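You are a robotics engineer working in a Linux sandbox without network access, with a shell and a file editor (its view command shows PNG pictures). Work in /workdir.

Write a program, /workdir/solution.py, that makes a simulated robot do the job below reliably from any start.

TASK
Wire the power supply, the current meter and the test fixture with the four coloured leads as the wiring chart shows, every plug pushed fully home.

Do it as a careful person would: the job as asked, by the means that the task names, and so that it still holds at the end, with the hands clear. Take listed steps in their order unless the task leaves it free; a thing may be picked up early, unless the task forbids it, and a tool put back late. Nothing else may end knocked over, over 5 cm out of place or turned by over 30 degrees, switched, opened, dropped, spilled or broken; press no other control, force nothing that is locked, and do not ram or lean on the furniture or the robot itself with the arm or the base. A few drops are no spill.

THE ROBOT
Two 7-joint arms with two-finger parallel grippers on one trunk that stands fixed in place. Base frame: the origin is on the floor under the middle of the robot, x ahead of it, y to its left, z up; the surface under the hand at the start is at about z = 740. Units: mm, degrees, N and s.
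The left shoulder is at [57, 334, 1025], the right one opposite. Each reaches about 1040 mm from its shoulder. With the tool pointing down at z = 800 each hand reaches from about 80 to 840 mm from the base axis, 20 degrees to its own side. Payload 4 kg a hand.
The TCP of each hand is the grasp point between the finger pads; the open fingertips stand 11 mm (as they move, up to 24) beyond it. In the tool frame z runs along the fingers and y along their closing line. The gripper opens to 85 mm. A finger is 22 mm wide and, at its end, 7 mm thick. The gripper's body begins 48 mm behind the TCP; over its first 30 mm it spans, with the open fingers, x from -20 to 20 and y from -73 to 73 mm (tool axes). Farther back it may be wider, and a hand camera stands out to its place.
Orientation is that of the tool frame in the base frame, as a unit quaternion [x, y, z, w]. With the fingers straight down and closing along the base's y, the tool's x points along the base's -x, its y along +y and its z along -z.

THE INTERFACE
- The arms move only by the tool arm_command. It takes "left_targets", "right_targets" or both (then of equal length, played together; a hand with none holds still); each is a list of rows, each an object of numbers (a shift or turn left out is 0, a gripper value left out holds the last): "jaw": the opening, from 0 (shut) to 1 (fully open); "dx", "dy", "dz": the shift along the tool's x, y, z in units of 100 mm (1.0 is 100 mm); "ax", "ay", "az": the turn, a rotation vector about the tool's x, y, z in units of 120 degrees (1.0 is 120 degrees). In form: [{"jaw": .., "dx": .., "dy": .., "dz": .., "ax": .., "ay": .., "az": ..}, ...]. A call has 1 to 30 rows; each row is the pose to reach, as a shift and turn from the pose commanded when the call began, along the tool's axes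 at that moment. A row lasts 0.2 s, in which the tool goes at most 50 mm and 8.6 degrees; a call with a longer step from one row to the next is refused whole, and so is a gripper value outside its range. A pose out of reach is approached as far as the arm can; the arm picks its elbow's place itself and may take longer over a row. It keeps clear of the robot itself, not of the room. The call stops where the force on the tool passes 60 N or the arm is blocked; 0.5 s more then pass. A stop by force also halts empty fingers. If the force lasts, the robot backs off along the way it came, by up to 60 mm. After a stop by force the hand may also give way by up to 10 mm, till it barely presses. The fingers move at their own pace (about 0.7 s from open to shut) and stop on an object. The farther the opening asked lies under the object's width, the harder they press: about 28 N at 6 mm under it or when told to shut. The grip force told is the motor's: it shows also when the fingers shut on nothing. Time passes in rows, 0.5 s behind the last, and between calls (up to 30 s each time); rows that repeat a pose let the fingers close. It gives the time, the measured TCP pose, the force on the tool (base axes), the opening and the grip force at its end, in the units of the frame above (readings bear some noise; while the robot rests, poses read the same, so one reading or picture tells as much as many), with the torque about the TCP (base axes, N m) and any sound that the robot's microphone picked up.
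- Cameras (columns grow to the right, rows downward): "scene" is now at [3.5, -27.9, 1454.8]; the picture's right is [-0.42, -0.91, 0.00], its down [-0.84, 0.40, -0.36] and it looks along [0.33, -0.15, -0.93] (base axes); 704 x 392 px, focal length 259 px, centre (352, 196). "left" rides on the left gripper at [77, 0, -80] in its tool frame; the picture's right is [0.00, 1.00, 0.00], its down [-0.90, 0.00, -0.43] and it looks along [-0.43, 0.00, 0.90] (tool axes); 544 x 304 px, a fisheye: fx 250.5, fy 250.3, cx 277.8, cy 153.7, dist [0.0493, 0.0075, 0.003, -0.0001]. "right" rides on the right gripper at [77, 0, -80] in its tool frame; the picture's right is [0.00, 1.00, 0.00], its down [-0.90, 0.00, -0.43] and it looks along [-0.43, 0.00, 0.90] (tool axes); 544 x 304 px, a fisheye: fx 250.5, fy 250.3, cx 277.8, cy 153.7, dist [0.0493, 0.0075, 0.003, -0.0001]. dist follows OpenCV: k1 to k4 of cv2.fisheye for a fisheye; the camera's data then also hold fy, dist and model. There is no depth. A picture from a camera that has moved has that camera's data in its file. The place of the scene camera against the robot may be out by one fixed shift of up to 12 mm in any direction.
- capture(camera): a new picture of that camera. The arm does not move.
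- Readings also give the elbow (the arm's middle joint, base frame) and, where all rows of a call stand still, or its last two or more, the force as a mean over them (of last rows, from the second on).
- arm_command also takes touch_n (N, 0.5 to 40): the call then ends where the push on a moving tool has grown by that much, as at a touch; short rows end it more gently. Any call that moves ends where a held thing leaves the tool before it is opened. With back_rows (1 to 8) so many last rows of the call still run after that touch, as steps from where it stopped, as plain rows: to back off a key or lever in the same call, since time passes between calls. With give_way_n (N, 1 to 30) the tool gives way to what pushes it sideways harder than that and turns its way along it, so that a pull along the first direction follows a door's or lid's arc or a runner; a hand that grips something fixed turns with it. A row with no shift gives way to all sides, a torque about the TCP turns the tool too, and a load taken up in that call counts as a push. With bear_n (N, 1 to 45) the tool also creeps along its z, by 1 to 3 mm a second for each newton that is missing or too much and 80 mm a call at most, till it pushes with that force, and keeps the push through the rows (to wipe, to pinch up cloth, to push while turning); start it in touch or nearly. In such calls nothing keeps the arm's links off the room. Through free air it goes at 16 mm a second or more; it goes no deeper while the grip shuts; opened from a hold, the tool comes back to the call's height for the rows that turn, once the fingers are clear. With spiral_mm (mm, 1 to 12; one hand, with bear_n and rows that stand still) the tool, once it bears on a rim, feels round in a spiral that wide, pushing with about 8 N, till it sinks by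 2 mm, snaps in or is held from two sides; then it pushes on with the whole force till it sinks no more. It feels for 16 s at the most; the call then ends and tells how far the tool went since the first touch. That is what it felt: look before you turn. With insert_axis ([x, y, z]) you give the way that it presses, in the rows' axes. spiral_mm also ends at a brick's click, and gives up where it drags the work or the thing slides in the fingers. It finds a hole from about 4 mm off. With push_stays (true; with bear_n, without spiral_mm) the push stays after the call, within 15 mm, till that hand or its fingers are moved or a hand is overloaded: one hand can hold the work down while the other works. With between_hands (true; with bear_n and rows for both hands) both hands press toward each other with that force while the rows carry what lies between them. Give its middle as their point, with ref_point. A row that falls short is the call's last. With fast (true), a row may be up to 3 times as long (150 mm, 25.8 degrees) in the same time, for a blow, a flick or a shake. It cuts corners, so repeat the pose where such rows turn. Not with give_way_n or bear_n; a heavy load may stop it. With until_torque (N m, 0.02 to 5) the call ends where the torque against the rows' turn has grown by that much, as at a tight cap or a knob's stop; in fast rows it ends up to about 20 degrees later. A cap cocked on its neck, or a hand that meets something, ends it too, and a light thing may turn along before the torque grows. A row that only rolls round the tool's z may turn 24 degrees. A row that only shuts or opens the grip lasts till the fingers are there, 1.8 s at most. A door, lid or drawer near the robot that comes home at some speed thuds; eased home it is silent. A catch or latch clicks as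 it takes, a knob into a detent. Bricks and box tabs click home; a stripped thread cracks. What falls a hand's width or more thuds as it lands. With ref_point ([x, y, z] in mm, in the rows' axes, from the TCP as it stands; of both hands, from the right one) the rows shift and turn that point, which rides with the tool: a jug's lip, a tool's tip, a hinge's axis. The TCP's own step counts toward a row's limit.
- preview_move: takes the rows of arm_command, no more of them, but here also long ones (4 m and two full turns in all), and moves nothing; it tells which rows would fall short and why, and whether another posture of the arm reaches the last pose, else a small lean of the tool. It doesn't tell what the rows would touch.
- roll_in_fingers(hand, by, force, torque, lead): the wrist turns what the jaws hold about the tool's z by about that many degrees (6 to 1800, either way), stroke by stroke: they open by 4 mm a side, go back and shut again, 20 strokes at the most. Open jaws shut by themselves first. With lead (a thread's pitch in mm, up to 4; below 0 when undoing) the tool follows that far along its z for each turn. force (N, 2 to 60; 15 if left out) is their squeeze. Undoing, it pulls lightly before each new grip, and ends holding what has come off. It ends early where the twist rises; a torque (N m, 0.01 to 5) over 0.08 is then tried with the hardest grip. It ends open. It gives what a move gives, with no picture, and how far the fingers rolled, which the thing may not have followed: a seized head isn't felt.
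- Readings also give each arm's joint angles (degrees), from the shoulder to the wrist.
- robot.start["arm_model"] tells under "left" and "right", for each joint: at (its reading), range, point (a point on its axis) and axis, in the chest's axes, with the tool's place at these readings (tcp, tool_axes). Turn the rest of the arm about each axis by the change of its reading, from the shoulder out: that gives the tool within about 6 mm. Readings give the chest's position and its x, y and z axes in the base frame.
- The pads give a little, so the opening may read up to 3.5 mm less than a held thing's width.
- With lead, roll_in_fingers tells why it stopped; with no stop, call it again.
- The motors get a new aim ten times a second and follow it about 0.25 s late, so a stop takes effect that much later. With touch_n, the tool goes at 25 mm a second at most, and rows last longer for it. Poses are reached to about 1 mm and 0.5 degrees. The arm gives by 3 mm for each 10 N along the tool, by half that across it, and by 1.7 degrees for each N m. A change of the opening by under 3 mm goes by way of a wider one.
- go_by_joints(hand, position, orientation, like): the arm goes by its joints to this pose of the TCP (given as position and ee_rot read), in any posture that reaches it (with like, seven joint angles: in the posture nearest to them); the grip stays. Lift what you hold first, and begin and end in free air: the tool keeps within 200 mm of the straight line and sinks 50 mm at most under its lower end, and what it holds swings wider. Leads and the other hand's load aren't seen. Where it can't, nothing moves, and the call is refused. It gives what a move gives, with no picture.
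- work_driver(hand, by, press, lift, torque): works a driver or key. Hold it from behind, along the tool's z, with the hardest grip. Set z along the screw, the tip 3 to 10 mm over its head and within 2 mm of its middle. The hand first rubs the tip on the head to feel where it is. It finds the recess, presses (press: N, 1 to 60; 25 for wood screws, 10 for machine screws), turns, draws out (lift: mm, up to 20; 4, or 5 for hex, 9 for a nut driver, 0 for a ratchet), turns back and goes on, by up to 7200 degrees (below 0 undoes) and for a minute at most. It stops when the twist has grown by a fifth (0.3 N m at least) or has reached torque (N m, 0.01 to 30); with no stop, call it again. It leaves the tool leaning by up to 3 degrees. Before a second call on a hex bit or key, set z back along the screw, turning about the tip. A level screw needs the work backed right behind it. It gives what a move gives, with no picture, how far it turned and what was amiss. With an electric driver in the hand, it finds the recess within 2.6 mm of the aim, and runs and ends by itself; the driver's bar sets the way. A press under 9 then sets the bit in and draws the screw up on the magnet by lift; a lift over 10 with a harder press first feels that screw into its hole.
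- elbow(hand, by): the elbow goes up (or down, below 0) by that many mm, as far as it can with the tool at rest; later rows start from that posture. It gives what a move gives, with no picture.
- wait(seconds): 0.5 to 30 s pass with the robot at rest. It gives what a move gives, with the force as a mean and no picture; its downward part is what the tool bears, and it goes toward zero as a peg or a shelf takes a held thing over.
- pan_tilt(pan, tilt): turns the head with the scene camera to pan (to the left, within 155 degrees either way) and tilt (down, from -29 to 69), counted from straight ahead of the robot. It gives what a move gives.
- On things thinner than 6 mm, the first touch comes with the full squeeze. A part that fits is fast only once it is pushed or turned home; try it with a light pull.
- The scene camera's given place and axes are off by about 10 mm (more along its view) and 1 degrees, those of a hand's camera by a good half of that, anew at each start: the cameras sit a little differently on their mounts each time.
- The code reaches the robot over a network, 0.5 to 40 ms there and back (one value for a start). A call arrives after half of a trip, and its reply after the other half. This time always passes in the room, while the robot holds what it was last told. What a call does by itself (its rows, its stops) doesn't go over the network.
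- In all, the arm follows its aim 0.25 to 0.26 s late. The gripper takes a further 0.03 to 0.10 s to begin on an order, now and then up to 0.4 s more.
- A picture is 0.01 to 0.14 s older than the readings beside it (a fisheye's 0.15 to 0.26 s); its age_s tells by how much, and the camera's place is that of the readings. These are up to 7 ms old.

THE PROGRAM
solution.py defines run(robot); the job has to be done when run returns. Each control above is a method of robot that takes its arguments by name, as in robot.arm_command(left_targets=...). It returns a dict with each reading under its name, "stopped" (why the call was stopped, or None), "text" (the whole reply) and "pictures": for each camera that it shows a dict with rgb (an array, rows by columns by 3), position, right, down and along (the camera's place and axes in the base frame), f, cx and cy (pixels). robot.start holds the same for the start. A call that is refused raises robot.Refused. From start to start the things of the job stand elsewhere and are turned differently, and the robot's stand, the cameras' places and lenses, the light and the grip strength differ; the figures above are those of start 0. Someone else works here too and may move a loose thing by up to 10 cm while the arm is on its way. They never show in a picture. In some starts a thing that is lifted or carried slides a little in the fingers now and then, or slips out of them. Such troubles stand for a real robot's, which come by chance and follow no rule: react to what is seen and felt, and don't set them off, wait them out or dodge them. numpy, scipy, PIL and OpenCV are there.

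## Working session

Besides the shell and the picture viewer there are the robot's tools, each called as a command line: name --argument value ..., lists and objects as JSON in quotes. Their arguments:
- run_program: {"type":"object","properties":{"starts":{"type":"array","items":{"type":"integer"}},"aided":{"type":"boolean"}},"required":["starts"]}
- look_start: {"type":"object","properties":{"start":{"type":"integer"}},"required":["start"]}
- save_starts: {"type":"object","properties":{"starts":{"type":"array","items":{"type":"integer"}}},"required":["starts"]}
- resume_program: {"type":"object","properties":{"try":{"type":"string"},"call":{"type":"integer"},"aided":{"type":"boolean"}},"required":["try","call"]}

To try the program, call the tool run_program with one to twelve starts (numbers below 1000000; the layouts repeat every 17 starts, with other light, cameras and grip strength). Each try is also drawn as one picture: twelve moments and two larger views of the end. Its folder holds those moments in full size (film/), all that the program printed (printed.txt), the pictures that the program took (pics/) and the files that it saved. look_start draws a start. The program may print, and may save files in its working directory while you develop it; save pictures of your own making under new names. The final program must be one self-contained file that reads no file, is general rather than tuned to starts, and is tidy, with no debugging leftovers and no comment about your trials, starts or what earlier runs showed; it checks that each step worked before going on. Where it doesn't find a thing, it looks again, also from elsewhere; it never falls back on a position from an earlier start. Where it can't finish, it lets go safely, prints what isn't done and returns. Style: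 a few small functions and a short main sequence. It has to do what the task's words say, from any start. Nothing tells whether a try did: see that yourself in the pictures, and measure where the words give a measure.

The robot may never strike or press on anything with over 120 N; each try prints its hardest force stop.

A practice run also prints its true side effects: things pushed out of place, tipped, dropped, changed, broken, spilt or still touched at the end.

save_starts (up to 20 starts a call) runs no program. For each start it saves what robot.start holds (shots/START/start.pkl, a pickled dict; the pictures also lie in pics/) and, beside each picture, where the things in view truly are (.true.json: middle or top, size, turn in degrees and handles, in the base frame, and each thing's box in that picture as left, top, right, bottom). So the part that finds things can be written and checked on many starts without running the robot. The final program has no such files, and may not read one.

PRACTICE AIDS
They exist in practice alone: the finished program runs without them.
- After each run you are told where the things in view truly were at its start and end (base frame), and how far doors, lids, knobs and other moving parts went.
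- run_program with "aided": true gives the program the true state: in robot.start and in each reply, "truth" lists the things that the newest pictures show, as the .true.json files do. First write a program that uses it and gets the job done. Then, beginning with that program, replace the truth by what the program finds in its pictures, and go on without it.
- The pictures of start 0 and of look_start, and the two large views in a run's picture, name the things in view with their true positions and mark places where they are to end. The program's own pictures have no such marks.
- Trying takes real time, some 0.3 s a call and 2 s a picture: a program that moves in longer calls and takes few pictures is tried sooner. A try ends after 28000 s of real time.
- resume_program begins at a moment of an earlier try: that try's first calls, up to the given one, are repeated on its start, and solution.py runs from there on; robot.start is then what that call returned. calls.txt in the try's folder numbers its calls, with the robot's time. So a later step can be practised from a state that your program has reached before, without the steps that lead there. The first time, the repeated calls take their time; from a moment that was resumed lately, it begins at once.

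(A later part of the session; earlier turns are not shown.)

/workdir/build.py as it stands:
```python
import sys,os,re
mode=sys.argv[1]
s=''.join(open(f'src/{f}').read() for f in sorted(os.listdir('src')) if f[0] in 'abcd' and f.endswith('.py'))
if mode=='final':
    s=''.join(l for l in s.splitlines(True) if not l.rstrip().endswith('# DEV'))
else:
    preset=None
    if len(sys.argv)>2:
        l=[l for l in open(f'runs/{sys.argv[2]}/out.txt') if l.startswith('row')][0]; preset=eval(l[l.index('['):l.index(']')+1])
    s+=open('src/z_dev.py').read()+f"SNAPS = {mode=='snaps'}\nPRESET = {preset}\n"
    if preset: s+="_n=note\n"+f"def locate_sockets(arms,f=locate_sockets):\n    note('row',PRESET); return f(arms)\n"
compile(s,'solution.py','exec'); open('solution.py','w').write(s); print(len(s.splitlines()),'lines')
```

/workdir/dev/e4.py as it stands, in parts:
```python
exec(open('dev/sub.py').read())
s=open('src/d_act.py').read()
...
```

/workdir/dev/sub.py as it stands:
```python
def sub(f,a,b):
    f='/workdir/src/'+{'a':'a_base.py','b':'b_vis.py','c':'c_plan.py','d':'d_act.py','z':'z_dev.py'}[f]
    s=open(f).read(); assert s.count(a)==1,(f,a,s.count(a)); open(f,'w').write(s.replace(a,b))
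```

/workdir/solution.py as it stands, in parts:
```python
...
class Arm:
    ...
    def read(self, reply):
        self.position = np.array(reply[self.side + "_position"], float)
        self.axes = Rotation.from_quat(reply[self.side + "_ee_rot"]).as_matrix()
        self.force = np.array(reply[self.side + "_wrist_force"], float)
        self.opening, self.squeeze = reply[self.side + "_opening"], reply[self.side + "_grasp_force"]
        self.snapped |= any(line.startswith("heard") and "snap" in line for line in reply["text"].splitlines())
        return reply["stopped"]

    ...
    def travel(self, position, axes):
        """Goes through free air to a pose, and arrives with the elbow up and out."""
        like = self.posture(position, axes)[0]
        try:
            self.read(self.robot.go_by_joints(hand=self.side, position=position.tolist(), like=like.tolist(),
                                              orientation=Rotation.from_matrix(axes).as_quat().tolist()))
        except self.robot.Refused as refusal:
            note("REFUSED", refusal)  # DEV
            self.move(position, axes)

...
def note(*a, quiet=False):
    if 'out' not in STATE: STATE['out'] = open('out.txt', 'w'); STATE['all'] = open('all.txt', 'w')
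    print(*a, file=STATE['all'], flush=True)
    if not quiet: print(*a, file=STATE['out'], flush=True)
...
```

look_start --start 734519

```text
time: 0.0
left_position: [478.4, 258.1, 1078.3]
left_ee_rot: [0.0, 1.0, 0.0, 0.0]
left_wrist_force: [-0.3, 0.2, 0.5]
left_wrist_torque: [-0.03, -0.01, -0.05]
left_opening: 85.2
left_grasp_force: 0.0
left_joint angles: [-28.2, 25.2, -59.1, 80.8, 21.5, 85.9, 150.1]
left_elbow: [211.2, 419.1, 1406.0]
right_position: [432.9, -154.9, 1088.5]
right_ee_rot: [0.0, 1.0, 0.0, 0.0]
right_wrist_force: [-0.5, 0.3, 0.4]
right_wrist_torque: [0.0, 0.0, 0.04]
right_opening: 85.1
right_grasp_force: 0.0
right_joint angles: [-3.9, 17.9, -40.5, 81.8, 11.5, 84.5, 143.7]
right_elbow: [182.7, -345.3, 1427.7]
chest position: [0.1, 0.1, 1024.7]
chest axes: [[1.0, 0.0, 0.0], [0.0, 1.0, 0.0], [0.0, 0.0, 1.0]]
head pan, tilt: [-6.8, 68.1]
pictures: runs/019_start734519/pics/000_scene.png, runs/019_start734519/pics/000_right.png, runs/019_start734519/pics/000_left.png
```

```bash
cd /workdir; ls runs/018_start86 runs/018_start86/film | head -60; cat runs/018_start86/printed.txt | tail -20; ls tmp | head -80
```

```text
runs/018_start86:
all.txt
calls.txt
film
film.png
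log.pkl
out.txt
pics
printed.txt
solution.py

runs/018_start86/film:
00_0s.png
01_28s.png
02_76s.png
03_101s.png
04_140s.png
05_183s.png
06_217s.png
07_282s.png
08_366s.png
09_469s.png
10_578s.png
11_718s.png
All four leads are plugged in as the chart shows.
a.png
b.png
black.pkl
c.png
cal1.pkl
cal3.pkl
cal4.pkl
cal8.pkl
charts.png
first.pkl
prof
sc0.png
sc1.png
sc2.png
src_008
src_009
src_010
src_017
top0.png
top1.png
```

View /workdir/runs/019_start734519/pics/000_scene.png

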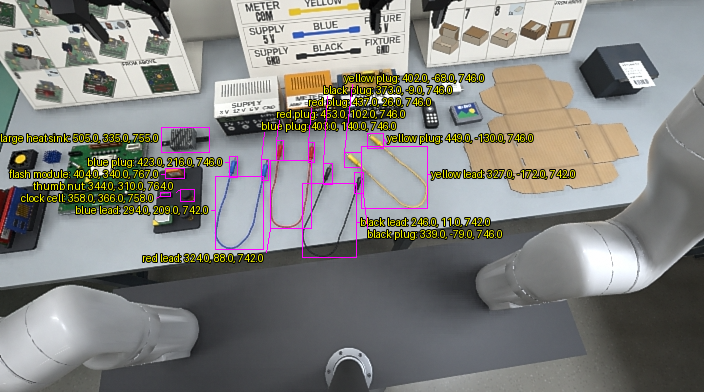

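View /workdir/tmp/charts.png

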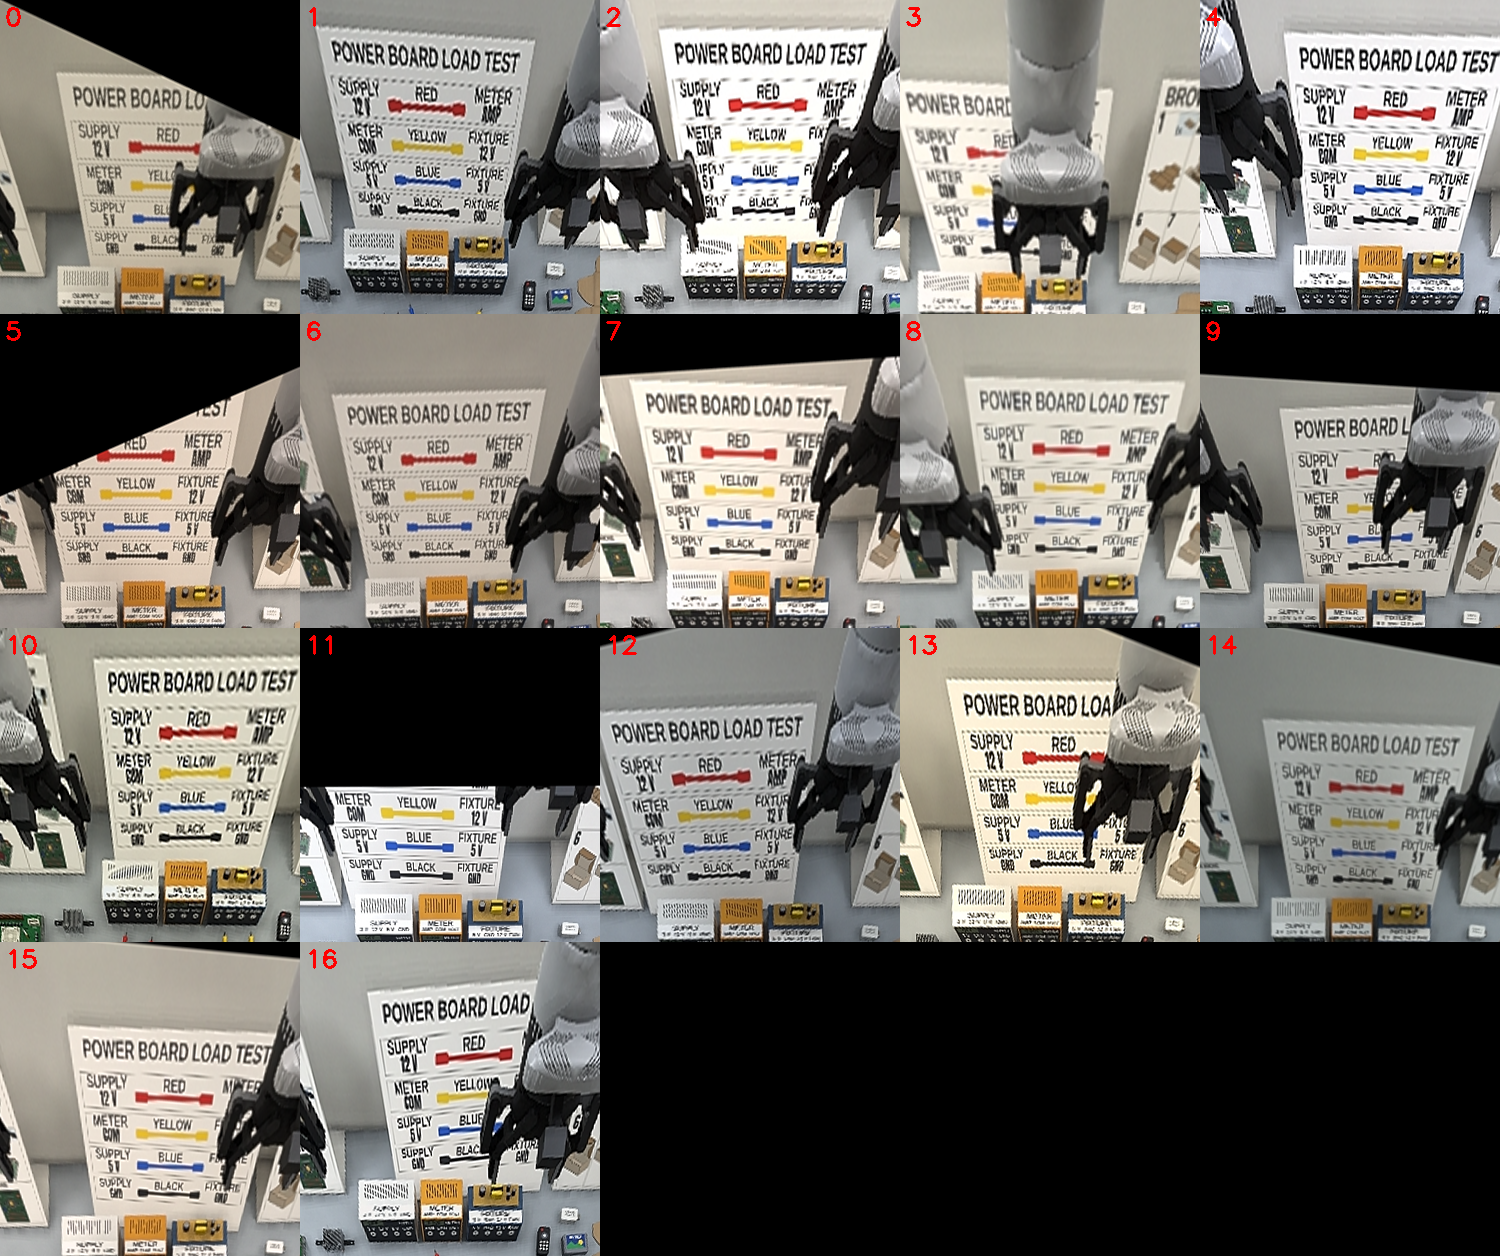

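View /workdir/runs/018_start86/film.png

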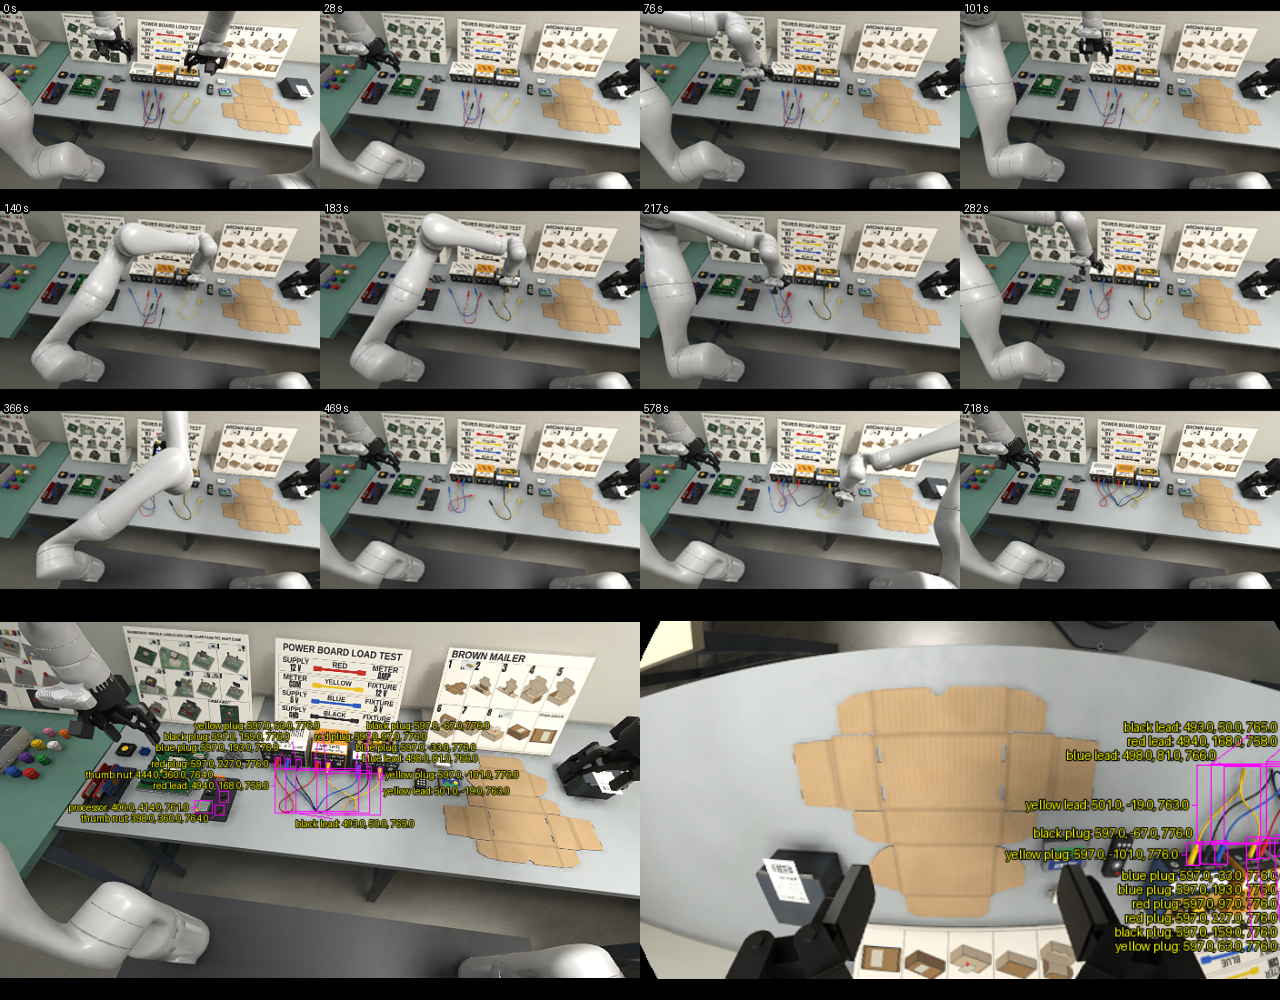

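```bash
cd /workdir; python3 - <<'E'
exec(open('dev/sub.py').read())
sub('a','''        except self.robot.Refused as refusal:
            note("REFUSED", refusal)  # DEV
''','''        except self.robot.Refused:
            note("REFUSED")  # DEV
''')
E
python3 build.py final; python3 -m pyflakes solution.py 2>&1 | head; python3 -m pycodestyle --max-line-length=120 solution.py 2>&1 | head; grep -nE "note\(|tag\(|snap\(|DEV|open\(|truth|print" solution.py; awk 'length>118{print FILENAME": "FNR": "length}' solution.py
python3 - <<'E'
import ast,re,collections
s=open('/workdir/solution.py').read(); t=ast.parse(s)
names=collections.Counter(n.id for n in ast.walk(t) if isinstance(n,ast.Name) and isinstance(n.ctx,ast.Load))
attrs=collections.Counter(n.attr for n in ast.walk(t) if isinstance(n,ast.Attribute) and isinstance(n.ctx,ast.Load))
for n in ast.walk(t):
    if isinstance(n,(ast.FunctionDef,ast.ClassDef)) and not names[n.name] and not attrs[n.name] and not n.name.startswith('__'): print('unused def',n.name)
    if isinstance(n,ast.Attribute) and isinstance(n.ctx,ast.Store) and not attrs[n.attr]: print('unused attr',n.attr,n.lineno)
for n in t.body:
    if isinstance(n,ast.Assign):
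        for x in ast.walk(n.targets[0]):
            if isinstance(x,ast.Name) and not names[x.id]: print('unused const',x.id)
    if isinstance(n,(ast.Import,ast.ImportFrom)):
        for a in n.names:
            if not names[a.asname or a.name]: print('unused import',a.name)
for f in ast.walk(t):
    if isinstance(f,ast.FunctionDef):
        load={n.id for n in ast.walk(f) if isinstance(n,ast.Name) and isinstance(n.ctx,ast.Load)}
        store={n.id for n in ast.walk(f) if isinstance(n,ast.Name) and isinstance(n.ctx,ast.Store)}|{a.arg for a in f.args.args}
        if store-load-{'_','self'}: print('unused in',f.name,store-load-{'_','self'})
        if f.end_lineno-f.lineno>24: print('long',f.name,f.end_lineno-f.lineno+1)
E
```

```text
962 lines
python3.13: No module named pyflakes
python3.13: No module named pycodestyle
960:        print("Not done: no plug is known to be home in " + ", ".join(missing) + ".")
962:        print("All four leads are plugged in as the chart shows.")
solution.py: 671: 119
unused def run
unused attr force 182
long fit_plug 39
long plan_order 32
```

```bash
cd /workdir; python3 - <<'E'
exec(open('dev/sub.py').read())
sub('a','''        self.force = np.array(reply[self.side + "_wrist_force"], float)
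''','''        self.force = np.array(reply[self.side + "_wrist_force"], float)  # DEV
''')
E
python3 build.py final; grep -n "\.force" solution.py; sed -n 668,673p solution.py; grep -n "#" solution.py; cp -r src tmp/src_020; cp solution.py tmp/final_020.py; head -30 runs/018_start86/calls.txt | cut -c1-220
```

```text
961 lines
        spot = plug.at(GRIP + pull) + aside * np.exp(-k / 15)
        astray = max(55 - row.out(spot), row.out(spot) - 230, row.out(points[k] + shift) - 295,
                     abs((spot - row.middle) @ row.left) - 235, abs((points[k] + shift - row.middle) @ row.left) - 245)
        return (clutter(views, spot, plug.yaw).sum() + 0.4 * clutter(views, spot, plug.yaw, 45).sum()
                + 0.3 * sum(clutter(views, points[k] + part * shift, yaws[k], 4).sum() for part in (0.4, 0.7, 1))
                + failures_at(spot, troubles) + max(astray, 0) / 20 + survey.buried(spot)
13:# The sockets' places along the row of instruments (to the left of the meter's COM).
27:# A plug's outline: its radius against the distance back from the pin's tip.
31:# Nearly shut, the fingers end FINGER beyond the TCP; their pads reach PAD ahead and back.
33:# The pads take a plug GRIP behind its tip; they come down on it, and leave it, opened to JAW.
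1 3.0 s go_by_joints
2 7.6 s go_by_joints
3 8.3 s arm_command
4 8.3 s capture
5 10.5 s go_by_joints
6 11.8 s arm_command
7 11.8 s capture
8 13.6 s arm_command
9 13.6 s capture
10 16.2 s arm_command
11 16.2 s capture
12 18.7 s arm_command
13 18.7 s capture
14 20.7 s arm_command
15 20.7 s capture
16 28.2 s go_by_joints
17 33.7 s go_by_joints
18 35.0 s arm_command
19 35.0 s capture
20 36.7 s arm_command
21 36.8 s capture
22 39.3 s arm_command
23 39.4 s capture
24 41.9 s arm_command
25 41.9 s capture
26 44.1 s arm_command
27 44.1 s capture
28 50.6 s arm_command
29 50.6 s capture
30 52.8 s arm_command
```

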